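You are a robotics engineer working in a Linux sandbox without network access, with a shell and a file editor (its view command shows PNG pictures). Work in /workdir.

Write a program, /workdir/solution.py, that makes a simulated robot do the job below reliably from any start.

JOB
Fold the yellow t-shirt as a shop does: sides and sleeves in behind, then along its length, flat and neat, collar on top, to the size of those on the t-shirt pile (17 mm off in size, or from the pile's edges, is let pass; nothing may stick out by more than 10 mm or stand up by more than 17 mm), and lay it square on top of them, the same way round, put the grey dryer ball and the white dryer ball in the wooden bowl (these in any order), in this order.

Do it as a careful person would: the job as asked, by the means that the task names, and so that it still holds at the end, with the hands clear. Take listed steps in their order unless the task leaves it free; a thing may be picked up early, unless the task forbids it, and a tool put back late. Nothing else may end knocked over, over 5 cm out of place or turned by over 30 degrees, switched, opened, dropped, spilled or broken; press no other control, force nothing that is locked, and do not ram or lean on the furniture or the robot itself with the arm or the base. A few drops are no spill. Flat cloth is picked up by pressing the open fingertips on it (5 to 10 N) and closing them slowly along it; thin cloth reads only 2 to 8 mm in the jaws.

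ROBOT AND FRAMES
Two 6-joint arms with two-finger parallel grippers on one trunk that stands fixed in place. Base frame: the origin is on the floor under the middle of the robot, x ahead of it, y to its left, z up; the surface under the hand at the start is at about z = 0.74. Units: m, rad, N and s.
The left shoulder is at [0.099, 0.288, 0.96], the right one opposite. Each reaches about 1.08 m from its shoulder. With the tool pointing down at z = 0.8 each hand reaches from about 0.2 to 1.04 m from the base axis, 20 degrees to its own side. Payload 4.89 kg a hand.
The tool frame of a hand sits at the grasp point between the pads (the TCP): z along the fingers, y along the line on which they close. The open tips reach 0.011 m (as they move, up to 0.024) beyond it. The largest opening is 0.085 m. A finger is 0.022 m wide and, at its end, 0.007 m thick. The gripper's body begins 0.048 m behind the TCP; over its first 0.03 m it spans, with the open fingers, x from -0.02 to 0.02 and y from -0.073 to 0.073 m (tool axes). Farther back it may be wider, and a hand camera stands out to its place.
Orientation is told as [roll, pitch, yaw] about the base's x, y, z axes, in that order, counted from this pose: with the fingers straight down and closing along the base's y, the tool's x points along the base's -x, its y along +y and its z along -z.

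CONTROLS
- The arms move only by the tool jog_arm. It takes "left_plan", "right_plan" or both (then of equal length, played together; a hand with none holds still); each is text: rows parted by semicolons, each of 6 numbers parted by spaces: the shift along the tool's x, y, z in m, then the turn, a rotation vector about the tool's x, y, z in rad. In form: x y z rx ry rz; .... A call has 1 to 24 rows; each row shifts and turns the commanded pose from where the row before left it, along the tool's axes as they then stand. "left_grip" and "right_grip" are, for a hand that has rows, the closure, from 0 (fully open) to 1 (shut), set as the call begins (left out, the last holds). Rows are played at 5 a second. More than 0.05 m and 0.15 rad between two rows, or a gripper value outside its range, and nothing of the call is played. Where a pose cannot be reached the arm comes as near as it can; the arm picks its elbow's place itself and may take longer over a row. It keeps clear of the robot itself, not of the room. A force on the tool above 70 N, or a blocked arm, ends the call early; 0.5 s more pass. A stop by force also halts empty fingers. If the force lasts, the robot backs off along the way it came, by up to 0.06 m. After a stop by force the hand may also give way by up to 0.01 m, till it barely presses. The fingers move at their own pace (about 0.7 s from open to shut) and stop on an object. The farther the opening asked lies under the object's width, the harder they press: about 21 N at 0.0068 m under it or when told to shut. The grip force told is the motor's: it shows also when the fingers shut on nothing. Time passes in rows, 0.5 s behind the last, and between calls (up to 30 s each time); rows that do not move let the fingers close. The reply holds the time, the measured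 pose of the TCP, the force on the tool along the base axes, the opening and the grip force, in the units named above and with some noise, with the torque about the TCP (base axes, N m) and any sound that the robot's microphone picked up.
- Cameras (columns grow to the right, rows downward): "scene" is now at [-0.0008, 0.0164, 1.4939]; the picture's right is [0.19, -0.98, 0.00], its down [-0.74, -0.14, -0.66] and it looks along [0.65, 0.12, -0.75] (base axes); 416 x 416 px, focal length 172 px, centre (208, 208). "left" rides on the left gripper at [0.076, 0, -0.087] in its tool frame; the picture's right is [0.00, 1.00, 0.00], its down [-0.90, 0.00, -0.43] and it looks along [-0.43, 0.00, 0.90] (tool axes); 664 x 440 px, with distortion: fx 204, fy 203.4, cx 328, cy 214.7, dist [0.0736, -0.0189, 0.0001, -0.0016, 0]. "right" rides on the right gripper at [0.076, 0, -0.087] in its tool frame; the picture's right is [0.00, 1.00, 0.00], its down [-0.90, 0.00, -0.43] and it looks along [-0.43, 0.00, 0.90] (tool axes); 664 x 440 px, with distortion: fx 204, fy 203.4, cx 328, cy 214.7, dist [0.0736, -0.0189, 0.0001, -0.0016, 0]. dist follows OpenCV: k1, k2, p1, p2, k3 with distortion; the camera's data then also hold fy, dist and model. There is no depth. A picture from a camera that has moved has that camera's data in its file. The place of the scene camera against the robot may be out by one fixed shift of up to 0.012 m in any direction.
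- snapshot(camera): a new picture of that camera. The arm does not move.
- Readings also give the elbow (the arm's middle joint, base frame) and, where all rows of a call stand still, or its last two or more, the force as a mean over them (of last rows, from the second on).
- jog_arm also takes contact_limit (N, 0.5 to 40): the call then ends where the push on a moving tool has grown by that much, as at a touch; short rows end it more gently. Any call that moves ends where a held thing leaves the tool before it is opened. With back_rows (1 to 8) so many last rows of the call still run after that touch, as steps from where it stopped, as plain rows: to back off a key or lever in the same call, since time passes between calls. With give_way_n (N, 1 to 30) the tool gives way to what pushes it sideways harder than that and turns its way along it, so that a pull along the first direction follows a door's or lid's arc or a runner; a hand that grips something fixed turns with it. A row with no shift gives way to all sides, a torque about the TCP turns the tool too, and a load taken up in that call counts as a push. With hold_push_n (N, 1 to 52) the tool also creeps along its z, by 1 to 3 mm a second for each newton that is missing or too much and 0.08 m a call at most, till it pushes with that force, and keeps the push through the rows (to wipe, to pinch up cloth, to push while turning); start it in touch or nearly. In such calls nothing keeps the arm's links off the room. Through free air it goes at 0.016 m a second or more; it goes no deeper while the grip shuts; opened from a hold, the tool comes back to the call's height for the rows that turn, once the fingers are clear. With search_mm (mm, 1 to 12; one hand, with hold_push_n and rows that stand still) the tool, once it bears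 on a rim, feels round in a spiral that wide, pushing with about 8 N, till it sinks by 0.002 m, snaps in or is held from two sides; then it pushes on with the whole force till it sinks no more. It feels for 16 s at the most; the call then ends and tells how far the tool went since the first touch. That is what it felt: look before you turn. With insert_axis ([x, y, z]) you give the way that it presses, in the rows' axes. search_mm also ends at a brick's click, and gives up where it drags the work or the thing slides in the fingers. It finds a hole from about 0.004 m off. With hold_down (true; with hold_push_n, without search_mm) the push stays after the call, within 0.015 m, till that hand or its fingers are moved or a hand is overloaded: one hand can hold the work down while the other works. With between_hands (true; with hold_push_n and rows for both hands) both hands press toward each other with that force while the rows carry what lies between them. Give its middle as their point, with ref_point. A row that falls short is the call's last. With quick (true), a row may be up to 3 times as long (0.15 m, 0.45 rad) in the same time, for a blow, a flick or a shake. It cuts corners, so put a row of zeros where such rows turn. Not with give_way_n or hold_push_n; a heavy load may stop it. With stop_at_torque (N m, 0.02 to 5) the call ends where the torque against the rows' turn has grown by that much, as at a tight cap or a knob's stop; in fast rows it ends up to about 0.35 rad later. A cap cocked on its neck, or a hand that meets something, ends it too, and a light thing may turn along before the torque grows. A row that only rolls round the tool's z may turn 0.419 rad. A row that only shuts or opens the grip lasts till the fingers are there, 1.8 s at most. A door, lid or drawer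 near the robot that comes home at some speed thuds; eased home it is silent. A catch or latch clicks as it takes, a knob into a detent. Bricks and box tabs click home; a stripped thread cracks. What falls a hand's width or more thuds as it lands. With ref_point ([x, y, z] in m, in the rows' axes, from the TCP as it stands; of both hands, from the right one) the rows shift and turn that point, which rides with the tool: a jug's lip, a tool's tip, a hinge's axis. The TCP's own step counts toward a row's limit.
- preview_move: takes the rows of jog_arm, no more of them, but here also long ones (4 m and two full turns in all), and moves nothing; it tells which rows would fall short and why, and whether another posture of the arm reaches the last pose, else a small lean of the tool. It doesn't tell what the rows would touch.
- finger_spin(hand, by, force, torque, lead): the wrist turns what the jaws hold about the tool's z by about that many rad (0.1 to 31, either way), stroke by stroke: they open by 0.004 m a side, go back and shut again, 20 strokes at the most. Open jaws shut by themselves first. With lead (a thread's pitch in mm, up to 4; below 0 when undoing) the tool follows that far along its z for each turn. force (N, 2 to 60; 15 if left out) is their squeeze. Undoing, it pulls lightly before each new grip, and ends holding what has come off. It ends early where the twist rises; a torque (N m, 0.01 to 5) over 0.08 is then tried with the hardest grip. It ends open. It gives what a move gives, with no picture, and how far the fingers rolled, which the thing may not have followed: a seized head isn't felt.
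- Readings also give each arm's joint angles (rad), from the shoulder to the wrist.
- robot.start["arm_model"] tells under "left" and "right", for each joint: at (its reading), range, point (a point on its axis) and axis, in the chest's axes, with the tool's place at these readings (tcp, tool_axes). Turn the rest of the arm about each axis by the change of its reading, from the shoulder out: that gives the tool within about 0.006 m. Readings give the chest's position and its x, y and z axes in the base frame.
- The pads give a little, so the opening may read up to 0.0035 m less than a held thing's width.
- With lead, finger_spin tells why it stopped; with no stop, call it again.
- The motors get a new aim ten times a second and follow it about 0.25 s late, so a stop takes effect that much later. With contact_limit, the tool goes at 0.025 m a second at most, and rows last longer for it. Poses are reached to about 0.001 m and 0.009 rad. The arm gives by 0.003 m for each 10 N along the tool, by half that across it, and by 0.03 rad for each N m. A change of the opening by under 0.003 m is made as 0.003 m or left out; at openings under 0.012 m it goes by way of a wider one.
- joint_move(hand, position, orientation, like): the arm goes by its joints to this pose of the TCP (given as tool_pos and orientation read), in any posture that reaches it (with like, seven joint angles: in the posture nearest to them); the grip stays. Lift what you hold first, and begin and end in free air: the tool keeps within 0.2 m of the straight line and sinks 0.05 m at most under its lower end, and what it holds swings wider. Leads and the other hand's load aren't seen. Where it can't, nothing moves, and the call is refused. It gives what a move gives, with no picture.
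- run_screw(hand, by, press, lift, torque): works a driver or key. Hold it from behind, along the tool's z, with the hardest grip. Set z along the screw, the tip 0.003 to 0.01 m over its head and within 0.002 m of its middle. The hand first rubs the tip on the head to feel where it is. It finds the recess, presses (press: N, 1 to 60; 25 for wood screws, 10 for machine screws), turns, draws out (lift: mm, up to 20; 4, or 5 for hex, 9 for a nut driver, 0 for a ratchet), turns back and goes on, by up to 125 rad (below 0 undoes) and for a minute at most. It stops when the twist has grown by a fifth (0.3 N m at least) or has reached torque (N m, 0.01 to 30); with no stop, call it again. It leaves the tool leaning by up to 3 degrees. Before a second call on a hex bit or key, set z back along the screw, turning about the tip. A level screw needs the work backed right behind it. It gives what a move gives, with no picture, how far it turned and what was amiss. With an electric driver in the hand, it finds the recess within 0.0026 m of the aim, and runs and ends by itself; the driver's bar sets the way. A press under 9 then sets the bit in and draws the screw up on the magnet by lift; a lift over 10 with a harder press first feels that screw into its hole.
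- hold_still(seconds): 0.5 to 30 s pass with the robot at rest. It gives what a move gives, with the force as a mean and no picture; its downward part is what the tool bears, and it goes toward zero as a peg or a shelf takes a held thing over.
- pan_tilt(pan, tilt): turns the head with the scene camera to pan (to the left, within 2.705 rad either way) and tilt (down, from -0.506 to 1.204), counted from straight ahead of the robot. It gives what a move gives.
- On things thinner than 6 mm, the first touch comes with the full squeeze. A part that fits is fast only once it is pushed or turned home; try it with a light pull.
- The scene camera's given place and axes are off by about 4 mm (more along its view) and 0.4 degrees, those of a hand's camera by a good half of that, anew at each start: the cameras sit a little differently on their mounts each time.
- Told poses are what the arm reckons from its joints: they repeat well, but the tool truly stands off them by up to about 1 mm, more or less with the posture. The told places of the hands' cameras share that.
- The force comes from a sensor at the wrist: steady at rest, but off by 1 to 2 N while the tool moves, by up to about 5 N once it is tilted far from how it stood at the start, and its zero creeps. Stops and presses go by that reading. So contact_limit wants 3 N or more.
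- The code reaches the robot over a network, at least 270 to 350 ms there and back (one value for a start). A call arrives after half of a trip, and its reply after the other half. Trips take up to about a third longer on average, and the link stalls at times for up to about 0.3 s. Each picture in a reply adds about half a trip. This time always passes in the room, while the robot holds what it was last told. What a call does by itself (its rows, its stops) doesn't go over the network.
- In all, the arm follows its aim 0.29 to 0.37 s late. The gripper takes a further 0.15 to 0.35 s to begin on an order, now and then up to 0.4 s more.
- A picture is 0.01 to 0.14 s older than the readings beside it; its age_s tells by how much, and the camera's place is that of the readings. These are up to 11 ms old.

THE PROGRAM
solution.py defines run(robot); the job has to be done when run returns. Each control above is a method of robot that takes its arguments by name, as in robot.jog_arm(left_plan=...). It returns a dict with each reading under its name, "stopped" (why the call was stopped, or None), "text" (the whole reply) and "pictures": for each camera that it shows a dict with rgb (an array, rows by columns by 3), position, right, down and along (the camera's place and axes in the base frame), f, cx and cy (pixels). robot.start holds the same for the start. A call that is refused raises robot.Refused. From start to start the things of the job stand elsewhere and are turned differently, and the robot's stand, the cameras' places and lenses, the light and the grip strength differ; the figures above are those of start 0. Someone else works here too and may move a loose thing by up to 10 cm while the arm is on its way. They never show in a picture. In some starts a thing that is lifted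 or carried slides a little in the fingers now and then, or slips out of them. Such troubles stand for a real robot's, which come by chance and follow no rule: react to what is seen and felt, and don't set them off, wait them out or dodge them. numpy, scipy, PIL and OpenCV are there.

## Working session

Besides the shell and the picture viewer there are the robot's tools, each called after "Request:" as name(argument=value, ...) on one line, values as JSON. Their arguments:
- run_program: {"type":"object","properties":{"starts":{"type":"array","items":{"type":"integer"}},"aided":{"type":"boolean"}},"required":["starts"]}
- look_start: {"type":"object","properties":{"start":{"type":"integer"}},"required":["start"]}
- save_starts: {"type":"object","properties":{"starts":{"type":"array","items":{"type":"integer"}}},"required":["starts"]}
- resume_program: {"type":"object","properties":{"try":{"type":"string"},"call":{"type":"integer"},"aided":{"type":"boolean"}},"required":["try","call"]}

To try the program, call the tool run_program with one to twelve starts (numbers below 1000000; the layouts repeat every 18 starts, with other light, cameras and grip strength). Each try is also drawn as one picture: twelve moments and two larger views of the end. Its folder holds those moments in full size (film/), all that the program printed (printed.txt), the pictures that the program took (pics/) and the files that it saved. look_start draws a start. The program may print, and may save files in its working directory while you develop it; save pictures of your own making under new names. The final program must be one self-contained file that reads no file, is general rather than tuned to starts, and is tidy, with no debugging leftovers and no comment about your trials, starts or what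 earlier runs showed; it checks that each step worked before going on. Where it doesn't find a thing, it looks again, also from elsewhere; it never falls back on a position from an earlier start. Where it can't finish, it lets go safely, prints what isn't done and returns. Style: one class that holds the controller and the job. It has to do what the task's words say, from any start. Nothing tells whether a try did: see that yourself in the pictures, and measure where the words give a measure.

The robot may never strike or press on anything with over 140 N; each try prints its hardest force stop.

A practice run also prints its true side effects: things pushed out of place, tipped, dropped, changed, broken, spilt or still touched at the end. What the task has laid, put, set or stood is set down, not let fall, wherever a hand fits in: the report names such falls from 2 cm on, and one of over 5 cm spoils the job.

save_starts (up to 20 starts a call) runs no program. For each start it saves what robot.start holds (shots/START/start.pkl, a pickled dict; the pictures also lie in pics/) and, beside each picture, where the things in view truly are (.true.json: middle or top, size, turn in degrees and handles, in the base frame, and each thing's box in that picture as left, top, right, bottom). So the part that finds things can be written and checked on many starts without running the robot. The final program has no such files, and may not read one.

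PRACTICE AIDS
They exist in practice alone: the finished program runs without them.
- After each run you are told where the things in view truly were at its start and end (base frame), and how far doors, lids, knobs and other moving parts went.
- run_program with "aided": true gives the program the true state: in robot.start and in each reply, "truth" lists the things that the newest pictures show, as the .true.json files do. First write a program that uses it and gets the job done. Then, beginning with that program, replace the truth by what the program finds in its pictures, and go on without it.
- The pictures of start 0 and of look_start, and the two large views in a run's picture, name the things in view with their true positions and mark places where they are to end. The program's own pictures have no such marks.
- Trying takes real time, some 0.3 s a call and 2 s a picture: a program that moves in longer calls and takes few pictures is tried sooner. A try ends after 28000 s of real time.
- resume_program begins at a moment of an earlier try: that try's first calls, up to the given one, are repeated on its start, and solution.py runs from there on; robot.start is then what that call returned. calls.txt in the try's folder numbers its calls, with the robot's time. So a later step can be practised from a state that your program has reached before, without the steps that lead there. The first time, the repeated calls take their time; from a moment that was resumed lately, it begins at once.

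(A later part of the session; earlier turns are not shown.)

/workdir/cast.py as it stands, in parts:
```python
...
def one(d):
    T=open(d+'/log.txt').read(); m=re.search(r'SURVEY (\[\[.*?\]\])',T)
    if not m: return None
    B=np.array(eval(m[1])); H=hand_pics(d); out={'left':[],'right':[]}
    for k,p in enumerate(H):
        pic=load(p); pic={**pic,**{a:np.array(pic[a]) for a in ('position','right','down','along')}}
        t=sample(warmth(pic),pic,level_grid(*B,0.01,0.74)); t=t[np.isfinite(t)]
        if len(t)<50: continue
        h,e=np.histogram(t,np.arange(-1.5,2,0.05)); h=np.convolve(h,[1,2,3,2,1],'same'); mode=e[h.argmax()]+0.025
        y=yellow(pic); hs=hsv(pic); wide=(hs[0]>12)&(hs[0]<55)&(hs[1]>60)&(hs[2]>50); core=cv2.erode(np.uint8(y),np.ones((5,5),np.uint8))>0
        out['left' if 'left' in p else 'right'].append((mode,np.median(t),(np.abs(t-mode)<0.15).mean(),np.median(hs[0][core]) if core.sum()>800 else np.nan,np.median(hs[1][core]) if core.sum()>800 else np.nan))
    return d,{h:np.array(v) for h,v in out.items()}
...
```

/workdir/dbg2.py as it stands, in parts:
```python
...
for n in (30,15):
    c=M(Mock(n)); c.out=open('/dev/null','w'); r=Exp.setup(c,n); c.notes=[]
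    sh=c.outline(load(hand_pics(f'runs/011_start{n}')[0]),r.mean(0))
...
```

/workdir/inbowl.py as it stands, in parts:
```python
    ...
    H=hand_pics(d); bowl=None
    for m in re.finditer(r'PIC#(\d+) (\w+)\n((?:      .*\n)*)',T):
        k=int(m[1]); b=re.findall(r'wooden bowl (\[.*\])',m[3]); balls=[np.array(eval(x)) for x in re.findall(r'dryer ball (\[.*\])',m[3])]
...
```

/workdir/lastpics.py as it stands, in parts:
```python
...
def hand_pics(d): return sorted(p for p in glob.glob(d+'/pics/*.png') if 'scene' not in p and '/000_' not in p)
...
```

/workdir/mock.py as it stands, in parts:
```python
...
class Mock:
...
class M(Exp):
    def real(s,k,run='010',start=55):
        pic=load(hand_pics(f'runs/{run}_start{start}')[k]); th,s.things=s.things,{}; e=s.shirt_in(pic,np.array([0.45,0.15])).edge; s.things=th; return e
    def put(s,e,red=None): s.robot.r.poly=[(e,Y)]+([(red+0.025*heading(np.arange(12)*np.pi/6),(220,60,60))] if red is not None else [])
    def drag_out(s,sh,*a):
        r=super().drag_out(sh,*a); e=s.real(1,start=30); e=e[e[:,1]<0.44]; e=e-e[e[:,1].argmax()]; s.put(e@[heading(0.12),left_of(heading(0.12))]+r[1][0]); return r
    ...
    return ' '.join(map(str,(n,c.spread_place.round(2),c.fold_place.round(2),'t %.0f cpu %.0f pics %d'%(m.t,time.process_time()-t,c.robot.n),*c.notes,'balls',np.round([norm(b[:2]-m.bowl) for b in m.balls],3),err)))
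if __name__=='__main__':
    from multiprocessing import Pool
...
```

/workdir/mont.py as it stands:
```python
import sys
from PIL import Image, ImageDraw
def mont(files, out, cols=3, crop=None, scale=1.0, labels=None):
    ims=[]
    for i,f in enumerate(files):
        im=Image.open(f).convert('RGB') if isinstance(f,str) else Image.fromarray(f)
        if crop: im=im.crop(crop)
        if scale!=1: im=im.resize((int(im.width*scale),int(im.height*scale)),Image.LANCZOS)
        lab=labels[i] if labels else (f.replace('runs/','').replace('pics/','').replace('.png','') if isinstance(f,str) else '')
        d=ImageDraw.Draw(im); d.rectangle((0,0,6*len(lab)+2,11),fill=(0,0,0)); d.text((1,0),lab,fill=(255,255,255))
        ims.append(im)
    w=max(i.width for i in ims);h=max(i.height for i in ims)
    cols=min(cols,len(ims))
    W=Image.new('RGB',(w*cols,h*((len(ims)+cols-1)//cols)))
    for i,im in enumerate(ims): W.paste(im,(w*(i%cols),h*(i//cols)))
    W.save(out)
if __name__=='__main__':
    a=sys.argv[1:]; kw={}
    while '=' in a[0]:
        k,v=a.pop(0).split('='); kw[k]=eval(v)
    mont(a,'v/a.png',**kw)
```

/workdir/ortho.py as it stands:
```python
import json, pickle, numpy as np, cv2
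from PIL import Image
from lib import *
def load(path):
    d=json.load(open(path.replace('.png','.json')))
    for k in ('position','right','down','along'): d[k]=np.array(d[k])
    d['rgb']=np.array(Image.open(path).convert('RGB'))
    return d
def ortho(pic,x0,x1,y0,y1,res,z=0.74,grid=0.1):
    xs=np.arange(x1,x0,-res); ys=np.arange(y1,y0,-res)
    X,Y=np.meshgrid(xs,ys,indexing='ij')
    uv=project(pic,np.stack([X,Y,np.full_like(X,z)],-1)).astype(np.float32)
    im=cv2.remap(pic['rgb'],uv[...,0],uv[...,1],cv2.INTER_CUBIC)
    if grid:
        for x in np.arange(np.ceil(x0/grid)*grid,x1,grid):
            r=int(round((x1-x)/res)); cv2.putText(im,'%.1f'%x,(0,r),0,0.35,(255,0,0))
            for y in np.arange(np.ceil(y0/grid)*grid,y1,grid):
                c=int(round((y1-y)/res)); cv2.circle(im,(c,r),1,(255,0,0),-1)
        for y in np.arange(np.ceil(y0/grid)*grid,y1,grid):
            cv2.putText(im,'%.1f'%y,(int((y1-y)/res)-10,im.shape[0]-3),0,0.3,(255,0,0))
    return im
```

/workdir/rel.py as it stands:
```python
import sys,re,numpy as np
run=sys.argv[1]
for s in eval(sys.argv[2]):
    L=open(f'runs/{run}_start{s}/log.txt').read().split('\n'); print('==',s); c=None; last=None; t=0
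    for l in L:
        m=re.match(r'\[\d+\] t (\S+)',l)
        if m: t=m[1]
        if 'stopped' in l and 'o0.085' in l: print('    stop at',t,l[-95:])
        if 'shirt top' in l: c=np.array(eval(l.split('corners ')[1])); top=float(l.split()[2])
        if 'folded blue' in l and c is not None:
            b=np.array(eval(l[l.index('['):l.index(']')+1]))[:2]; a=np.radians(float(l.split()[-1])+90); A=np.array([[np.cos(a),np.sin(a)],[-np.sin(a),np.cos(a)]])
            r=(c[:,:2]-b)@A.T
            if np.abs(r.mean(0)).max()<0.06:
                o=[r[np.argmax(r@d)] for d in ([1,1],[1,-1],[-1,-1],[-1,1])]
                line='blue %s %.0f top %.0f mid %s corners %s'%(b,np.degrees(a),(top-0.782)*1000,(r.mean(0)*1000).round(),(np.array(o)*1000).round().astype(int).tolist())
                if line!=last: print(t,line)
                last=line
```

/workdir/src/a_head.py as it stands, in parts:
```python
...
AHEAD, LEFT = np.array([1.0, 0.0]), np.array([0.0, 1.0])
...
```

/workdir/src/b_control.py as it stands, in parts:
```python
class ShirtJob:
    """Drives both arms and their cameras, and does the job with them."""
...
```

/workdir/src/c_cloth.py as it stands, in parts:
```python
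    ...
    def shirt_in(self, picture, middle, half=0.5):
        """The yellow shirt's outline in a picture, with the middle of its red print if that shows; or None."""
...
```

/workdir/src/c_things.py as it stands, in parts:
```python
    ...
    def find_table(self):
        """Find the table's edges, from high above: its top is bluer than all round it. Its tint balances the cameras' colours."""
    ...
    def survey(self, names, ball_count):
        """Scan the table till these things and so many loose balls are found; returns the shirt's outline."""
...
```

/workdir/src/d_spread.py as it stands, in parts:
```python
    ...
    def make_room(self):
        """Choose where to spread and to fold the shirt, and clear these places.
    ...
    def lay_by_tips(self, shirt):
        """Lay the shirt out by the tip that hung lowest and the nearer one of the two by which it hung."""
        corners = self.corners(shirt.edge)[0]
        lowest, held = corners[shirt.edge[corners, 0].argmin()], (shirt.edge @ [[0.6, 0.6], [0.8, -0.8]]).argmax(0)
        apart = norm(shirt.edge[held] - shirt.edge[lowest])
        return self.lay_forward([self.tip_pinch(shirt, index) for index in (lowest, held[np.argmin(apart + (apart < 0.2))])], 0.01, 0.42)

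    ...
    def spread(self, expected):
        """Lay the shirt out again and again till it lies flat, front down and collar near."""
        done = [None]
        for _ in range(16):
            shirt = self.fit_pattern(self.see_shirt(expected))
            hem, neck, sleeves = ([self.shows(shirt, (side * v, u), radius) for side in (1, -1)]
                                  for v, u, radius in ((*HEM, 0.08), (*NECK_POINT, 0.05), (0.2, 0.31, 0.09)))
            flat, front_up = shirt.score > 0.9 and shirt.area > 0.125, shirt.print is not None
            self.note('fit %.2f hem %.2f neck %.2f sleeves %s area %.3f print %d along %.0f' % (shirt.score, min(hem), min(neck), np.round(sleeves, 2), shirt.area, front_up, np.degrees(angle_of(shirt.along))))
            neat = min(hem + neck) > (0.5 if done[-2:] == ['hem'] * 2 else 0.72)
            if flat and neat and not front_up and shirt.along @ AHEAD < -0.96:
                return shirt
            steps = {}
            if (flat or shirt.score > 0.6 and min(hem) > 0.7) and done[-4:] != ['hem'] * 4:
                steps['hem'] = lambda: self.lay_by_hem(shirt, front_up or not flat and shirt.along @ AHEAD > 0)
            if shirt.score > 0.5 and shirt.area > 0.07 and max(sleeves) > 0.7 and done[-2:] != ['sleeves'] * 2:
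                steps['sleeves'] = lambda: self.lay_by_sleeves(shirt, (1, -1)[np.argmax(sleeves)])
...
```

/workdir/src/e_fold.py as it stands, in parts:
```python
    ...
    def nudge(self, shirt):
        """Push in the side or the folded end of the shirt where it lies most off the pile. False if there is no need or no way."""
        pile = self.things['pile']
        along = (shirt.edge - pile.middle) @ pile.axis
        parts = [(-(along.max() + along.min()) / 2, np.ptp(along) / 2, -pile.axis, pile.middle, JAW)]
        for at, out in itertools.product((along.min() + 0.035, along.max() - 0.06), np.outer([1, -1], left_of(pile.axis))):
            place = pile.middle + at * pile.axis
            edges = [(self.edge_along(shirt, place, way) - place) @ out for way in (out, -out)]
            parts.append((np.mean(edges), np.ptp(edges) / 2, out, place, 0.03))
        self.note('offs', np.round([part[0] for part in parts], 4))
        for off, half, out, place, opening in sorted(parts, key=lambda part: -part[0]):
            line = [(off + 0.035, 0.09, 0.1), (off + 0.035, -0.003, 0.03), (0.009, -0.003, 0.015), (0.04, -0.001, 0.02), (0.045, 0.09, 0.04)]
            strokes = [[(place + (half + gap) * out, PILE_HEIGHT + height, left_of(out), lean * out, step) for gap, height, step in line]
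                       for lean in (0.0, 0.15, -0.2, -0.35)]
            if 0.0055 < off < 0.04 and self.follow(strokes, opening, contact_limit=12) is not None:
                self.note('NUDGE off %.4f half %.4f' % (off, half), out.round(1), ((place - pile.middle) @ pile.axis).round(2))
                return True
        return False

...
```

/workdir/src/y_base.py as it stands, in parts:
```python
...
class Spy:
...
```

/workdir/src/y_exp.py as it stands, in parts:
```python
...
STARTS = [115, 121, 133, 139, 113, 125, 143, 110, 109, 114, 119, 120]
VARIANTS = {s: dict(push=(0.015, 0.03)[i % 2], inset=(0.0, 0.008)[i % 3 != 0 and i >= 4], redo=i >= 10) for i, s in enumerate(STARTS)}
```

```bash
cd /workdir; export OMP_NUM_THREADS=1 OPENBLAS_NUM_THREADS=1; cat > dbg6.py <<'E'
import sys,re
src=open('mock.py').read().split("if __name__")[0]
exec(src)
from mont import mont
ims=[];Ls=[]
for st in (35,1,3):
    d=f'runs/025_start{st}'; H=hand_pics(d); L=open(d+'/log.txt').read().split('\n')
    out=open('/dev/null','w'); m=Mock(st); c=M(Spy(m,out)); c.out=out; c.notes=[]; c.t0=time.time(); c.V=VARIANTS[STARTS[0]]
    e=c.real(0); c.put(e-e.mean(0)+m.C); c.find_table(); c.survey(['shirt','bowl','pile'],2); c.make_room()
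    prev=None
    for i,l in enumerate(L):
        mm=re.findall(r'PIC#(\d+)',l)
        if mm: last=int(mm[0])
        if l.startswith('fit'):
            nxt=[x.split()[0] for x in L[i+1:i+8] if x.split()[:1] and x.split()[0] in('hem','sleeves','ends','drag') and 'None' not in x][:1]
            if prev in (['ends'],['sleeves']) and nxt==['drag']:
                th,c.things=c.things,{}; sh=c.shirt_in(load(H[last]),c.spread_place+[0.2,0]); c.things=th
                h,_=c.lay_by_tips(sh); h2,_=ShirtJob.drag_out(c,sh,-AHEAD)
                print(st,last,prev,'area %.3f'%sh.area,h and h.cost,h2 and h2.cost)
                from seen import crop
                im=np.zeros((400,400,3),np.uint8); P=lambda p:np.int32((np.atleast_2d(p)-sh.middle)[:,::-1]*-600+200)
                cv2.polylines(im,[P(sh.edge)],True,(0,255,255))
                if h:
                    for p in h.holding.values(): cv2.circle(im,tuple(P(p[:2])[0].tolist()),5,(255,255,255),-1)
                ims.append(im); Ls.append(f'{st} {last}')
            prev=nxt
mont(ims,'v/a.png',cols=4,labels=Ls)
E
python3 dbg6.py 2>&1 | tail -20
```

```text
35 34 ['ends'] area 0.087 5.068108493561771 0.42499574647438393
35 36 ['ends'] area 0.062 5.0550481369232125 0.5843010925115172
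35 39 ['ends'] area 0.055 5.056468423712297 0.5820880763023629
1 33 ['ends'] area 0.086 0.01665122638552323 0.0021268203410889884
3 31 ['ends'] area 0.068 0.02065141757590138 0.0004709131376848141
3 34 ['ends'] area 0.069 0.013031483718785103 0.0013680573370858683
3 37 ['ends'] area 0.082 0.02144003670211809 0.00013678858987151488
3 39 ['ends'] area 0.047 0.01448978421813469 0.005590400956037672
```

Request:
run_program(starts=[115,121,133,139,113,125,143,110,109,114,119,120], aided=true)

```text
start 115: the program ran to its end; ended at 563 s after 251 calls; force stops 0; side effects: none; picture: runs/026_start115/film.png
truly, at the start (base frame, m): yellow t-shirt middle [0.409, 0.011, 0.766], its own corners (two of the hem, then the upper outer ends) [[0.428, 0.007, 0.741], [0.386, 0.059, 0.741], [0.359, 0.092, 0.745], [0.485, -0.052, 0.741]], the middle of its top edge [0.393, 0.125, 0.741], 24% lying open; grey dryer ball middle [0.721, -0.731, 0.765], turned -97.0 degrees; bowl top [0.577, 0.045, 0.746], turned -90.0 degrees; white dryer ball middle [0.624, -0.74, 0.765], turned -127.0 degrees; wooden bowl middle [0.577, 0.045, 0.763], turned -90.0 degrees; folded blue t-shirt middle [0.419, -0.775, 0.771], turned -78.0 degrees; folded green t-shirt middle [0.421, -0.777, 0.75], turned -80.0 degrees; laundry whitener box middle [0.89, 0.2, 0.825], turned -84.0 degrees
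truly, at the end (base frame, m): yellow t-shirt middle [0.423, -0.772, 0.795], its own corners (two of the hem, then the upper outer ends) [[0.518, -0.73, 0.793], [0.527, -0.763, 0.794], [0.468, -0.793, 0.791], [0.418, -0.709, 0.793]], the middle of its top edge [0.53, -0.756, 0.792], 25% lying open; grey dryer ball middle [0.593, 0.065, 0.771], turned -55.0 degrees; bowl top [0.574, 0.048, 0.746], turned -86.0 degrees; white dryer ball middle [0.555, 0.03, 0.771], turned -113.0 degrees; wooden bowl middle [0.574, 0.048, 0.763], turned -86.0 degrees
A go at folding the t-shirt onto the pile ended early: the shirt is not true to the pile.

start 121: the program ran to its end; ended at 341 s after 151 calls; force stops 0; side effects: none; picture: runs/026_start121/film.png
truly, at the start (base frame, m): yellow t-shirt middle [0.61, -0.05, 0.766], its own corners (two of the hem, then the upper outer ends) [[0.626, -0.058, 0.741], [0.599, 0.002, 0.741], [0.58, 0.041, 0.745], [0.668, -0.13, 0.741]], the middle of its top edge [0.621, 0.065, 0.741], 24% lying open; grey dryer ball middle [0.812, -0.723, 0.765], turned -58.0 degrees; bowl top [0.851, 0.019, 0.746], turned -88.0 degrees; white dryer ball middle [0.808, -0.824, 0.765], turned -102.0 degrees; wooden bowl middle [0.851, 0.019, 0.763], turned -88.0 degrees; folded blue t-shirt middle [0.605, -0.811, 0.771], turned -88.0 degrees; folded green t-shirt middle [0.604, -0.818, 0.75], turned -91.0 degrees
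truly, at the end (base frame, m): yellow t-shirt middle [0.597, -0.813, 0.795], its own corners (two of the hem, then the upper outer ends) [[0.689, -0.783, 0.797], [0.679, -0.815, 0.794], [0.616, -0.817, 0.788], [0.624, -0.862, 0.795]], the middle of its top edge [0.688, -0.811, 0.783], 25% lying open; grey dryer ball middle [0.876, 0.035, 0.771], turned -59.0 degrees; bowl top [0.847, 0.023, 0.746], turned -81.0 degrees; white dryer ball middle [0.832, 0.008, 0.771], turned -111.0 degrees

start 133: the program ran to its end; ended at 437 s after 216 calls; force stops 1, the hardest at 70 N; side effects: none; picture: runs/026_start133/film.png
truly, at the start (base frame, m): yellow t-shirt middle [0.409, 0.011, 0.766], its own corners (two of the hem, then the upper outer ends) [[0.428, 0.007, 0.741], [0.386, 0.059, 0.741], [0.359, 0.092, 0.745], [0.485, -0.052, 0.741]], the middle of its top edge [0.393, 0.125, 0.741], 24% lying open; grey dryer ball middle [0.721, -0.731, 0.765], turned -97.0 degrees; bowl top [0.577, 0.045, 0.746], turned -90.0 degrees; white dryer ball middle [0.624, -0.74, 0.765], turned -127.0 degrees; wooden bowl middle [0.577, 0.045, 0.763], turned -90.0 degrees
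truly, at the end (base frame, m): yellow t-shirt middle [0.431, -0.774, 0.795], its own corners (two of the hem, then the upper outer ends) [[0.516, -0.739, 0.8], [0.514, -0.784, 0.789], [0.464, -0.842, 0.791], [0.407, -0.692, 0.784]], the middle of its top edge [0.523, -0.726, 0.785], 27% lying open; grey dryer ball middle [0.548, 0.027, 0.771], turned -90.0 degrees; bowl top [0.575, 0.049, 0.746], turned -91.0 degrees; white dryer ball middle [0.594, 0.063, 0.771], turned -100.0 degrees; wooden bowl middle [0.575, 0.049, 0.763], turned -91.0 degrees

start 139: the program ran to its end; ended at 643 s after 264 calls; force stops 0; side effects: sk pile was pushed out of place; picture: runs/026_start139/film.png
truly, at the start (base frame, m): yellow t-shirt middle [0.61, -0.05, 0.766], its own corners (two of the hem, then the upper outer ends) [[0.626, -0.058, 0.741], [0.599, 0.002, 0.741], [0.58, 0.041, 0.745], [0.668, -0.13, 0.741]], the middle of its top edge [0.621, 0.065, 0.741], 24% lying open; grey dryer ball middle [0.812, -0.723, 0.765], turned -58.0 degrees; bowl top [0.851, 0.019, 0.746], turned -88.0 degrees; white dryer ball middle [0.808, -0.824, 0.765], turned -102.0 degrees; folded blue t-shirt middle [0.605, -0.811, 0.771], turned -88.0 degrees; wooden bowl middle [0.851, 0.019, 0.763], turned -88.0 degrees
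truly, at the end (base frame, m): yellow t-shirt middle [0.568, -0.43, 0.796], its own corners (two of the hem, then the upper outer ends) [[0.676, -0.395, 0.794], [0.645, -0.473, 0.785], [0.579, -0.454, 0.791], [0.564, -0.377, 0.799]], the middle of its top edge [0.683, -0.422, 0.787], 25% lying open; bowl top [0.852, 0.218, 0.746], turned -85.0 degrees; white dryer ball middle [0.808, -0.824, 0.765], turned -102.0 degrees; folded blue t-shirt middle [0.595, -0.437, 0.771], turned -84.0 degrees; folded green t-shirt middle [0.597, -0.434, 0.75], turned -89.0 degrees; wooden bowl middle [0.852, 0.218, 0.763], turned -85.0 degrees
A go at folding the t-shirt onto the pile ended early: the sides are not folded in neatly.
Handling the shirt was broken off: a pose was out of reach

start 113: the program ran to its end; ended at 517 s after 250 calls; force stops 0; side effects: none; picture: runs/026_start113/film.png
truly, at the start (base frame, m): yellow t-shirt middle [0.651, 0.487, 0.766], its own corners (two of the hem, then the upper outer ends) [[0.668, 0.479, 0.741], [0.64, 0.539, 0.741], [0.621, 0.577, 0.745], [0.71, 0.408, 0.741]], the middle of its top edge [0.661, 0.602, 0.741], 24% lying open; grey dryer ball middle [0.928, -0.128, 0.765], turned -108.0 degrees; bowl top [0.896, 0.532, 0.746], turned -103.0 degrees; white dryer ball middle [0.901, -0.276, 0.765], turned -103.0 degrees
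truly, at the end (base frame, m): yellow t-shirt middle [0.643, -0.14, 0.794], its own corners (two of the hem, then the upper outer ends) [[0.73, -0.113, 0.79], [0.743, -0.142, 0.795], [0.66, -0.115, 0.793], [0.676, -0.176, 0.795]], the middle of its top edge [0.752, -0.126, 0.79], 26% lying open; grey dryer ball middle [0.869, 0.528, 0.771], turned -98.0 degrees; bowl top [0.896, 0.532, 0.746], turned -103.0 degrees; white dryer ball middle [0.92, 0.536, 0.771], turned -130.0 degrees; folded blue t-shirt middle [0.658, -0.138, 0.771], turned -79.0 degrees; folded green t-shirt middle [0.662, -0.131, 0.75], turned -79.0 degrees

start 125: the program ran to its end; ended at 348 s after 158 calls; force stops 0; side effects: none; picture: runs/026_start125/film.png
truly, at the start (base frame, m): yellow t-shirt middle [0.735, 0.302, 0.766], its own corners (two of the hem, then the upper outer ends) [[0.752, 0.294, 0.741], [0.723, 0.354, 0.741], [0.703, 0.392, 0.745], [0.795, 0.224, 0.741]], the middle of its top edge [0.743, 0.417, 0.741], 24% lying open; grey dryer ball middle [0.923, -0.341, 0.765], turned -56.0 degrees; bowl top [0.96, 0.426, 0.746], turned -104.0 degrees; white dryer ball middle [0.916, -0.441, 0.765], turned -103.0 degrees; folded blue t-shirt middle [0.723, -0.332, 0.771], turned -93.0 degrees; folded green t-shirt middle [0.721, -0.344, 0.75], turned -96.0 degrees
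truly, at the end (base frame, m): yellow t-shirt middle [0.71, -0.331, 0.795], its own corners (two of the hem, then the upper outer ends) [[0.794, -0.321, 0.793], [0.793, -0.349, 0.791], [0.734, -0.343, 0.791], [0.722, -0.382, 0.796]], the middle of its top edge [0.822, -0.326, 0.783], 27% lying open; grey dryer ball middle [0.944, 0.426, 0.771], turned -65.0 degrees; bowl top [0.96, 0.426, 0.746], turned -104.0 degrees; white dryer ball middle [0.994, 0.425, 0.771], turned -104.0 degrees; folded blue t-shirt middle [0.724, -0.333, 0.771], turned -93.0 degrees; folded green t-shirt middle [0.722, -0.344, 0.75], turned -96.0 degrees
Handling the shirt was broken off: a pose was out of reach

start 143: the program ran to its end; ended at 337 s after 155 calls; force stops 0; side effects: none; picture: runs/026_start143/film.png
truly, at the start (base frame, m): yellow t-shirt middle [0.735, 0.302, 0.766], its own corners (two of the hem, then the upper outer ends) [[0.752, 0.294, 0.741], [0.723, 0.354, 0.741], [0.703, 0.392, 0.745], [0.795, 0.224, 0.741]], the middle of its top edge [0.743, 0.417, 0.741], 24% lying open; grey dryer ball middle [0.923, -0.341, 0.765], turned -56.0 degrees; bowl top [0.96, 0.426, 0.746], turned -104.0 degrees; white dryer ball middle [0.916, -0.441, 0.765], turned -103.0 degrees; wooden bowl middle [0.96, 0.426, 0.763], turned -104.0 degrees
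truly, at the end (base frame, m): yellow t-shirt middle [0.712, -0.332, 0.795], its own corners (two of the hem, then the upper outer ends) [[0.788, -0.323, 0.795], [0.791, -0.351, 0.785], [0.732, -0.381, 0.79], [0.742, -0.387, 0.804]], the middle of its top edge [0.821, -0.342, 0.785], 25% lying open; grey dryer ball middle [0.99, 0.424, 0.771], turned -59.0 degrees; bowl top [0.96, 0.426, 0.746], turned -104.0 degrees; white dryer ball middle [0.94, 0.429, 0.771], turned -140.0 degrees; folded blue t-shirt middle [0.724, -0.334, 0.771], turned -92.0 degrees; folded green t-shirt middle [0.722, -0.344, 0.75], turned -95.0 degrees

start 110: the program ran to its end; ended at 364 s after 173 calls; force stops 0; side effects: none; picture: runs/026_start110/film.png
truly, at the start (base frame, m): yellow t-shirt middle [0.611, 0.424, 0.766], its own corners (two of the hem, then the upper outer ends) [[0.629, 0.421, 0.741], [0.584, 0.47, 0.741], [0.555, 0.501, 0.745], [0.691, 0.366, 0.741]], the middle of its top edge [0.586, 0.536, 0.741], 24% lying open; grey dryer ball middle [0.925, -0.195, 0.765], turned -117.0 degrees; bowl top [0.843, 0.452, 0.746], turned -94.0 degrees; white dryer ball middle [0.864, -0.4, 0.765], turned -64.0 degrees; wooden bowl middle [0.843, 0.452, 0.763], turned -94.0 degrees; folded blue t-shirt middle [0.606, -0.427, 0.771], turned -84.0 degrees; folded green t-shirt middle [0.608, -0.432, 0.75], turned -87.0 degrees
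truly, at the end (base frame, m): yellow t-shirt middle [0.592, -0.422, 0.795], its own corners (two of the hem, then the upper outer ends) [[0.671, -0.373, 0.793], [0.671, -0.417, 0.799], [0.604, -0.465, 0.794], [0.63, -0.463, 0.8]], the middle of its top edge [0.695, -0.415, 0.783], 26% lying open; grey dryer ball middle [0.87, 0.45, 0.771], turned -109.0 degrees; bowl top [0.843, 0.452, 0.746], turned -94.0 degrees; white dryer ball middle [0.819, 0.453, 0.771], turned -69.0 degrees; folded blue t-shirt middle [0.601, -0.416, 0.771], turned -80.0 degrees; folded green t-shirt middle [0.607, -0.427, 0.75], turned -86.0 degrees

start 109: the program ran to its end; ended at 403 s after 199 calls; force stops 0; side effects: none; picture: runs/026_start109/film.png
truly, at the start (base frame, m): yellow t-shirt middle [0.354, 0.384, 0.766], its own corners (two of the hem, then the upper outer ends) [[0.369, 0.373, 0.741], [0.354, 0.438, 0.741], [0.345, 0.479, 0.745], [0.394, 0.294, 0.741]], the middle of its top edge [0.389, 0.494, 0.741], 23% lying open; grey dryer ball middle [0.479, -0.232, 0.765], turned -78.0 degrees; bowl top [0.628, 0.461, 0.746], turned -64.0 degrees; white dryer ball middle [0.608, -0.27, 0.765], turned -88.0 degrees; wooden bowl middle [0.628, 0.461, 0.763], turned -64.0 degrees
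truly, at the end (base frame, m): yellow t-shirt middle [0.353, -0.385, 0.796], its own corners (two of the hem, then the upper outer ends) [[0.443, -0.359, 0.79], [0.432, -0.364, 0.792], [0.348, -0.46, 0.794], [0.337, -0.359, 0.796]], the middle of its top edge [0.462, -0.386, 0.783], 25% lying open; grey dryer ball middle [0.563, -0.36, 0.765], turned -78.0 degrees; bowl top [0.628, 0.461, 0.746], turned -64.0 degrees; white dryer ball middle [0.653, 0.464, 0.771], turned -72.0 degrees; folded blue t-shirt middle [0.367, -0.388, 0.771], turned -84.0 degrees; folded green t-shirt middle [0.369, -0.393, 0.75], turned -86.0 degrees; wooden bowl middle [0.628, 0.461, 0.763], turned -64.0 degrees
A go at putting the balls in the bowl ended early: a ball is not where it was.
A go at putting the balls in the bowl ended early: a ball is not where it was.
A go at putting the balls in the bowl ended early: a ball is not where it was.
A go at putting the balls in the bowl ended early: a ball is not where it was.
A go at putting the balls in the bowl ended early: a ball is not where it was.
Not done: putting the balls in the bowl.

start 114: the program ran to its end; ended at 338 s after 154 calls; force stops 0; side effects: none; picture: runs/026_start114/film.png
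truly, at the start (base frame, m): yellow t-shirt middle [0.354, 0.476, 0.766], its own corners (two of the hem, then the upper outer ends) [[0.37, 0.465, 0.741], [0.351, 0.529, 0.741], [0.338, 0.569, 0.745], [0.401, 0.389, 0.741]], the middle of its top edge [0.381, 0.587, 0.741], 24% lying open; grey dryer ball middle [0.597, -0.302, 0.765], turned -68.0 degrees; bowl top [0.592, 0.304, 0.746], turned -59.0 degrees; white dryer ball middle [0.677, -0.347, 0.765], turned -107.0 degrees; wooden bowl middle [0.592, 0.304, 0.763], turned -59.0 degrees; laundry whitener box middle [0.84, 0.65, 0.825], turned -84.0 degrees; folded blue t-shirt middle [0.358, -0.367, 0.771], turned -86.0 degrees; folded green t-shirt middle [0.36, -0.373, 0.75], turned -89.0 degrees
truly, at the end (base frame, m): yellow t-shirt middle [0.344, -0.367, 0.794], its own corners (two of the hem, then the upper outer ends) [[0.435, -0.348, 0.786], [0.449, -0.396, 0.789], [0.328, -0.421, 0.803], [0.379, -0.386, 0.796]], the middle of its top edge [0.456, -0.374, 0.783], 27% lying open; grey dryer ball middle [0.584, 0.285, 0.771], turned -70.0 degrees; bowl top [0.592, 0.304, 0.746], turned -59.0 degrees; white dryer ball middle [0.609, 0.331, 0.771], turned -54.0 degrees; folded blue t-shirt middle [0.358, -0.367, 0.771], turned -86.0 degrees; folded green t-shirt middle [0.36, -0.373, 0.75], turned -89.0 degrees; wooden bowl middle [0.592, 0.304, 0.763], turned -59.0 degrees

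start 119: the program ran to its end; ended at 612 s after 266 calls; force stops 0; side effects: none; picture: runs/026_start119/film.png
truly, at the start (base frame, m): yellow t-shirt middle [0.578, 0.351, 0.766], its own corners (two of the hem, then the upper outer ends) [[0.597, 0.348, 0.741], [0.553, 0.398, 0.741], [0.524, 0.43, 0.745], [0.657, 0.292, 0.741]], the middle of its top edge [0.556, 0.464, 0.741], 24% lying open; grey dryer ball middle [0.875, -0.294, 0.765], turned -76.0 degrees; bowl top [0.744, 0.371, 0.746], turned -99.0 degrees; white dryer ball middle [0.771, -0.487, 0.765], turned -63.0 degrees; wooden bowl middle [0.744, 0.371, 0.763], turned -99.0 degrees; folded blue t-shirt middle [0.576, -0.378, 0.771], turned -90.0 degrees; folded green t-shirt middle [0.574, -0.387, 0.75], turned -93.0 degrees
truly, at the end (base frame, m): yellow t-shirt middle [0.568, -0.378, 0.794], its own corners (two of the hem, then the upper outer ends) [[0.654, -0.356, 0.79], [0.668, -0.418, 0.79], [0.584, -0.431, 0.79], [0.564, -0.378, 0.792]], the middle of its top edge [0.681, -0.391, 0.783], 28% lying open; grey dryer ball middle [0.769, 0.368, 0.771], turned -76.0 degrees; bowl top [0.744, 0.371, 0.746], turned -99.0 degrees; white dryer ball middle [0.718, 0.375, 0.771], turned -81.0 degrees; folded blue t-shirt middle [0.576, -0.378, 0.771], turned -90.0 degrees; folded green t-shirt middle [0.574, -0.387, 0.75], turned -93.0 degrees; wooden bowl middle [0.744, 0.371, 0.763], turned -99.0 degrees
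A go at folding the t-shirt onto the pile ended early: FORCED REDO.

start 120: the program ran to its end; ended at 522 s after 230 calls; force stops 0; side effects: none; picture: runs/026_start120/film.png
truly, at the start (base frame, m): yellow t-shirt middle [0.477, 0.449, 0.766], its own corners (two of the hem, then the upper outer ends) [[0.496, 0.446, 0.741], [0.452, 0.497, 0.741], [0.424, 0.528, 0.745], [0.555, 0.389, 0.741]], the middle of its top edge [0.456, 0.562, 0.741], 24% lying open; grey dryer ball middle [0.694, -0.265, 0.765], turned -92.0 degrees; bowl top [0.694, 0.431, 0.746], turned -115.0 degrees; white dryer ball middle [0.758, -0.379, 0.765], turned -70.0 degrees; wooden bowl middle [0.694, 0.431, 0.763], turned -115.0 degrees; laundry whitener box middle [0.94, 0.65, 0.825], turned -84.0 degrees; folded blue t-shirt middle [0.456, -0.371, 0.771], turned -90.0 degrees; folded green t-shirt middle [0.455, -0.38, 0.75], turned -93.0 degrees
truly, at the end (base frame, m): yellow t-shirt middle [0.461, -0.37, 0.795], its own corners (two of the hem, then the upper outer ends) [[0.544, -0.359, 0.786], [0.538, -0.409, 0.785], [0.486, -0.429, 0.79], [0.464, -0.385, 0.803]], the middle of its top edge [0.577, -0.369, 0.775], 27% lying open; grey dryer ball middle [0.665, 0.432, 0.771], turned -93.0 degrees; bowl top [0.694, 0.431, 0.746], turned -115.0 degrees; white dryer ball middle [0.718, 0.432, 0.771], turned -71.0 degrees; folded blue t-shirt middle [0.456, -0.371, 0.771], turned -90.0 degrees; folded green t-shirt middle [0.455, -0.38, 0.75], turned -93.0 degrees; wooden bowl middle [0.694, 0.431, 0.763], turned -115.0 degrees
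A go at folding the t-shirt onto the pile ended early: FORCED REDO.
```

```bash
cd /workdir; mkdir -p old/v026; cp src/*.py old/v026/; export OMP_NUM_THREADS=1 OPENBLAS_NUM_THREADS=1; python3 rel.py 026 '[115, 121, 133, 139, 113, 125, 143, 110, 109, 114, 119, 120]' 2>&1 | cut -c1-220 | tail -110
```

```text
== 115
222.5 blue [ 0.408 -0.432] 4 top 39 mid [-3.  5.] corners [[80, 86], [117, -65], [-101, -83], [-109, 83]]
234.3 blue [ 0.406 -0.438] 1 top 39 mid [-4.  5.] corners [[80, 87], [117, -64], [-99, -83], [-112, 82]]
247.4 blue [ 0.42  -0.432] 4 top 39 mid [-2.  5.] corners [[82, 84], [117, -66], [-100, -82], [-108, 83]]
269.0 blue [ 0.42  -0.432] 4 top 34 mid [-5.  5.] corners [[82, 84], [116, -66], [-105, -82], [-113, 82]]
454.1 blue [ 0.421 -0.432] 4 top 34 mid [ 0. -0.] corners [[100, 79], [96, -89], [-96, -83], [-99, 91]]
495.2 blue [ 0.428 -0.773] 13 top 34 mid [1. 0.] corners [[101, 80], [96, -89], [-96, -82], [-98, 91]]
== 121
227.3 blue [ 0.594 -0.433] 4 top 33 mid [-6.  1.] corners [[96, 75], [98, -76], [-110, -88], [-107, 91]]
267.5 blue [ 0.61 -0.81] 3 top 33 mid [-6. -1.] corners [[96, 75], [97, -78], [-111, -88], [-108, 89]]
== 133
220.1 blue [ 0.405 -0.434] 4 top 40 mid [-10.  -7.] corners [[90, 90], [77, -95], [-95, -99], [-113, 75]]
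233.2 blue [ 0.405 -0.434] 4 top 39 mid [-11.  -6.] corners [[90, 90], [77, -96], [-97, -94], [-113, 76]]
245.6 blue [ 0.405 -0.434] 4 top 39 mid [-11.  -6.] corners [[91, 90], [76, -96], [-97, -92], [-113, 76]]
257.1 blue [ 0.405 -0.433] 3 top 39 mid [-11.  -6.] corners [[90, 90], [77, -95], [-96, -94], [-114, 74]]
279.2 blue [ 0.405 -0.433] 3 top 38 mid [-13.  -7.] corners [[87, 92], [77, -96], [-101, -96], [-115, 74]]
290.6 blue [ 0.407 -0.433] 4 top 38 mid [-13.  -6.] corners [[89, 91], [75, -96], [-103, -94], [-113, 76]]
    stop at 325.6 sed its limit at 70 N (the reading |r [0.389, -0.523, 0.74, -1.382, -0.045, 0.235] F3.1 w0.0853
331.5 blue [ 0.433 -0.614] 10 top 38 mid [-13.  -7.] corners [[88, 92], [75, -98], [-103, -97], [-114, 76]]
345.1 blue [ 0.448 -0.769] 13 top 38 mid [-13.  -7.] corners [[88, 92], [76, -98], [-103, -97], [-114, 75]]
359.3 blue [ 0.446 -0.767] 15 top 38 mid [-13.  -7.] corners [[89, 91], [74, -98], [-104, -96], [-113, 76]]
371.7 blue [ 0.446 -0.767] 15 top 38 mid [-14.  -6.] corners [[89, 91], [74, -98], [-104, -93], [-113, 76]]
== 139
552.9 blue [ 0.594 -0.434] 4 top 40 mid [-12.   7.] corners [[97, 70], [77, -76], [-116, -71], [-107, 105]]
566.2 blue [ 0.594 -0.434] 4 top 40 mid [-12.   6.] corners [[96, 71], [77, -77], [-115, -72], [-106, 102]]
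578.6 blue [ 0.595 -0.435] 5 top 40 mid [-13.   5.] corners [[96, 72], [76, -76], [-117, -71], [-107, 96]]
590.7 blue [ 0.595 -0.435] 5 top 40 mid [-13.   4.] corners [[96, 72], [77, -76], [-117, -72], [-107, 94]]
615.1 blue [ 0.595 -0.435] 5 top 40 mid [-14.   7.] corners [[95, 72], [77, -76], [-121, -70], [-108, 102]]
628.2 blue [ 0.595 -0.437] 6 top 41 mid [-13.   5.] corners [[95, 72], [79, -76], [-120, -71], [-107, 95]]
642.0 blue [ 0.595 -0.437] 6 top 40 mid [-13.   5.] corners [[95, 72], [79, -76], [-118, -72], [-107, 95]]
== 113
243.5 blue [ 0.677 -0.344] -1 top 40 mid [-6.  5.] corners [[89, 83], [93, -79], [-108, -79], [-100, 96]]
256.1 blue [ 0.677 -0.344] -1 top 40 mid [-7.  5.] corners [[89, 84], [93, -79], [-108, -80], [-101, 94]]
307.0 blue [ 0.677 -0.344] -1 top 32 mid [-9.  5.] corners [[88, 84], [93, -79], [-113, -79], [-105, 95]]
319.2 blue [ 0.678 -0.344] -1 top 32 mid [-9.  5.] corners [[88, 84], [93, -79], [-113, -78], [-106, 95]]
359.7 blue [ 0.66  -0.129] 15 top 32 mid [-9.  5.] corners [[88, 84], [93, -80], [-113, -78], [-105, 94]]
375.3 blue [ 0.658 -0.138] 11 top 32 mid [-10.   6.] corners [[86, 85], [93, -78], [-113, -79], [-106, 94]]
388.0 blue [ 0.658 -0.138] 11 top 32 mid [-10.   5.] corners [[86, 85], [94, -78], [-113, -79], [-107, 91]]
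400.8 blue [ 0.658 -0.138] 11 top 32 mid [-10.   5.] corners [[86, 85], [94, -78], [-113, -79], [-107, 90]]
== 125
196.7 blue [ 0.723 -0.332] -3 top 33 mid [-6.  1.] corners [[94, 74], [95, -80], [-108, -83], [-105, 93]]
219.2 blue [ 0.723 -0.332] -3 top 33 mid [-8.  2.] corners [[93, 76], [94, -80], [-114, -81], [-106, 94]]
232.3 blue [ 0.724 -0.333] -3 top 33 mid [-9.  1.] corners [[92, 77], [94, -80], [-114, -82], [-107, 90]]
== 143
193.9 blue [ 0.723 -0.332] -3 top 34 mid [0. 9.] corners [[96, 77], [115, -57], [-107, -81], [-104, 96]]
205.4 blue [ 0.724 -0.334] -2 top 34 mid [-1.  9.] corners [[95, 78], [114, -57], [-107, -79], [-104, 93]]
227.3 blue [ 0.724 -0.334] -2 top 33 mid [-3.  9.] corners [[95, 80], [113, -57], [-112, -79], [-107, 93]]
== 110
204.3 blue [ 0.606 -0.427] 6 top 36 mid [-4. -3.] corners [[93, 72], [100, -83], [-103, -89], [-107, 87]]
227.0 blue [ 0.606 -0.427] 6 top 33 mid [-6. -3.] corners [[93, 73], [99, -82], [-107, -88], [-110, 86]]
238.8 blue [ 0.599 -0.416] 10 top 33 mid [-4. -1.] corners [[92, 74], [107, -74], [-106, -89], [-110, 85]]
251.0 blue [ 0.601 -0.416] 10 top 34 mid [-4. -1.] corners [[93, 72], [106, -76], [-107, -88], [-109, 86]]
== 109
227.6 blue [ 0.367 -0.388] 6 top 38 mid [-1.  6.] corners [[98, 72], [108, -69], [-106, -72], [-106, 94]]
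239.9 blue [ 0.367 -0.388] 6 top 38 mid [-1.  6.] corners [[98, 72], [108, -69], [-105, -72], [-105, 92]]
252.3 blue [ 0.367 -0.388] 6 top 38 mid [-1.  6.] corners [[98, 72], [108, -69], [-105, -73], [-105, 92]]
288.1 blue [ 0.367 -0.388] 6 top 37 mid [-5.  5.] corners [[95, 73], [105, -71], [-110, -74], [-109, 91]]
== 114
231.5 blue [ 0.358 -0.367] 4 top 39 mid [-9.  2.] corners [[82, 96], [87, -92], [-106, -85], [-98, 91]]
254.9 blue [ 0.358 -0.367] 4 top 34 mid [-10.   1.] corners [[85, 87], [87, -92], [-110, -85], [-104, 92]]
268.5 blue [ 0.358 -0.367] 4 top 34 mid [-10.  -0.] corners [[85, 87], [87, -92], [-110, -85], [-103, 88]]
== 119
434.1 blue [ 0.576 -0.378] 0 top 45 mid [ 0. -4.] corners [[96, 82], [90, -92], [-91, -98], [-94, 93]]
457.3 blue [ 0.576 -0.378] 0 top 36 mid [-1. -4.] corners [[96, 83], [91, -92], [-96, -99], [-97, 92]]
470.0 blue [ 0.576 -0.378] 0 top 36 mid [-1. -3.] corners [[96, 83], [91, -91], [-96, -97], [-97, 92]]
== 120
386.9 blue [ 0.456 -0.371] 0 top 39 mid [15.  4.] corners [[114, 84], [116, -77], [-89, -85], [-81, 94]]
409.6 blue [ 0.456 -0.371] 0 top 36 mid [13.  3.] corners [[114, 85], [115, -78], [-91, -85], [-87, 92]]
```

```bash
cd /workdir; for s in 115 121 133 139 113 125 143 110 109 114 119 120; do echo "== $s $(head -1 runs/026_start$s/log.txt)"; grep -E '^(CHECK|NUDGE|HEIGHT|fit|tips|Trace)' runs/026_start$s/log.txt | sed -e 's/^fit \([0-9.]*\).*/f\1/' -e 's/CHECK //' -e 's/ ok//' -e 's/NUDGE off/N/' -e 's/ half [0-9.]*//' -e 's/ \/ /\//' -e 's/^tips.*/tips/' | tr '\n' ';'; echo; done
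```

```text
== 115 {'push': 0.015, 'inset': 0.0, 'redo': False}
f0.34;f0.38;f0.63;f0.84;f1.44;0.0044/0.0150;0.0045/0.0150;0.0109/0.0120;N 0.0057 [-0.1  1. ] 0.04;N 0.0066 [-1.  -0.1] 0.0;HEIGHT 0.033;HEIGHT 0.026;0.0155/0.0130 the shirt is not true to the pile;f0.34;f0.33;f0.34;f0.71;f1.30;0.0013/0.0170;0.0032/0.0170;0.0044/0.0140;HEIGHT 0.03;0.0125/0.0150;0.0074/0.0090;0.0300/0.0430;
== 121 {'push': 0.03, 'inset': 0.0, 'redo': False}
f0.32;f0.35;f0.71;f0.91;f1.48;0.0014/0.0150;0.0021/0.0150;0.0026/0.0120;HEIGHT 0.03;0.0112/0.0130;0.0019/0.0070;0.0300/0.0410;
== 133 {'push': 0.015, 'inset': 0.0, 'redo': False}
f0.33;f0.37;f0.67;f0.94;f1.36;0.0029/0.0150;0.0030/0.0150;0.0070/0.0120;N 0.0117 [ 0.1 -1. ] -0.08;N 0.0074 [ 0.1 -1. ] -0.08;N 0.0059 [ 0.1 -1. ] -0.08;HEIGHT 0.042;N 0.0062 [-1.  -0.1] 0.0;HEIGHT 0.038;0.0103/0.0130;0.0043/0.0070;0.0380/0.0410;N 0.0077 [ 0.3 -1. ] 0.05;N 0.0060 [ 0.3 -1. ] -0.07;
== 139 {'push': 0.03, 'inset': 0.0, 'redo': False}
f0.34;f0.33;f0.61;f0.90;f1.50;0.0036/0.0150;0.0852/0.0150 the sides are not folded in neatly;f0.52;f0.65;f0.57;f0.36;f0.43;tips;f0.43;tips;f0.42;tips;f0.42;f0.37;f0.50;tips;f0.64;f1.11;f1.05;0.0020/0.0170;0.0096/0.0170;0.0022/0.0140;N 0.0158 [-0.1  1. ] -0.09;N 0.0133 [-0.1  1. ] -0.09;N 0.0096 [-0.1  1. ] -0.08;HEIGHT 0.038;N 0.0106 [-0.1  1. ] -0.09;N 0.0068 [-1.  -0.1] 0.0;
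== 113 {'push': 0.015, 'inset': 0.008, 'redo': False}
f0.31;f0.34;f0.66;f0.90;f1.38;0.0015/0.0150;0.0053/0.0150;0.0018/0.0120;N 0.0071 [0. 1.] -0.07;N 0.0066 [0. 1.] -0.07;N 0.0066 [0. 1.] -0.07;HEIGHT 0.035;N 0.0077 [-1.  0.] 0.0;HEIGHT 0.029;0.0072/0.0130;0.0020/0.0070;0.0290/0.0410;N 0.0098 [-0.2  1. ] 0.05;N 0.0080 [-0.2  1. ] -0.07;N 0.0067 [-0.2  1. ] -0.07;
== 125 {'push': 0.03, 'inset': 0.008, 'redo': False}
f0.32;f0.33;f0.59;f0.93;f1.40;0.0024/0.0150;0.0040/0.0150;0.0019/0.0120;HEIGHT 0.031;N 0.0070 [0. 1.] -0.08;HEIGHT 0.029;0.0048/0.0130;0.0026/0.0070;0.0290/0.0410;
== 143 {'push': 0.015, 'inset': 0.0, 'redo': False}
f0.33;f0.34;f0.76;f0.83;f1.48;0.0014/0.0150;0.0037/0.0150;0.0024/0.0120;N 0.0072 [0. 1.] -0.07;HEIGHT 0.032;HEIGHT 0.034;0.0105/0.0130;0.0021/0.0070;0.0340/0.0410;
== 110 {'push': 0.03, 'inset': 0.008, 'redo': False}
f0.34;f0.36;f0.75;f0.93;f1.47;0.0052/0.0150;0.0045/0.0150;0.0035/0.0120;HEIGHT 0.034;N 0.0109 [ 0.1 -1. ] 0.05;N 0.0080 [-1.  -0.1] 0.0;HEIGHT 0.038;0.0073/0.0130;0.0014/0.0070;0.0380/0.0410;
== 109 {'push': 0.015, 'inset': 0.008, 'redo': False}
f0.33;f0.33;f0.71;f0.92;f1.27;0.0021/0.0150;0.0087/0.0150;0.0031/0.0120;N 0.0077 [-0.1  1. ] -0.07;N 0.0075 [-0.1  1. ] -0.07;N 0.0069 [-0.1  1. ] -0.07;HEIGHT 0.038;HEIGHT 0.037;0.0078/0.0130;0.0026/0.0070;0.0370/0.0410;
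== 114 {'push': 0.03, 'inset': 0.0, 'redo': False}
f0.33;f0.40;f0.67;f0.90;f1.28;0.0026/0.0150;0.0040/0.0150;0.0035/0.0120;HEIGHT 0.038;N 0.0077 [-0.1  1. ] -0.07;HEIGHT 0.033;0.0077/0.0130;0.0031/0.0070;0.0330/0.0410;
== 119 {'push': 0.015, 'inset': 0.008, 'redo': True}
f0.32;f0.39;f0.79;f0.94;f1.31;0.0039/0.0150;0.0034/0.0150;0.0020/0.0120;f0.39;f0.36;f0.49;tips;f0.57;tips;f0.63;f0.66;f0.92;f1.30;0.0048/0.0170;0.0031/0.0170;0.0032/0.0140;HEIGHT 0.044;N 0.0060 [ 0. -1.] -0.06;N 0.0060 [ 0. -1.] -0.06;N 0.0057 [ 0. -1.] -0.06;HEIGHT 0.039;0.0138/0.0150;0.0032/0.0090;0.0390/0.0430;
== 120 {'push': 0.03, 'inset': 0.008, 'redo': True}
f0.33;f0.44;f0.70;f0.85;f1.40;0.0009/0.0150;0.0029/0.0150;0.0013/0.0120;f0.38;f0.37;f0.56;f0.69;tips;f0.88;f1.24;0.0021/0.0170;0.0027/0.0170;0.0090/0.0140;HEIGHT 0.039;HEIGHT 0.037;0.0146/0.0150;0.0018/0.0090;0.0370/0.0430;
```

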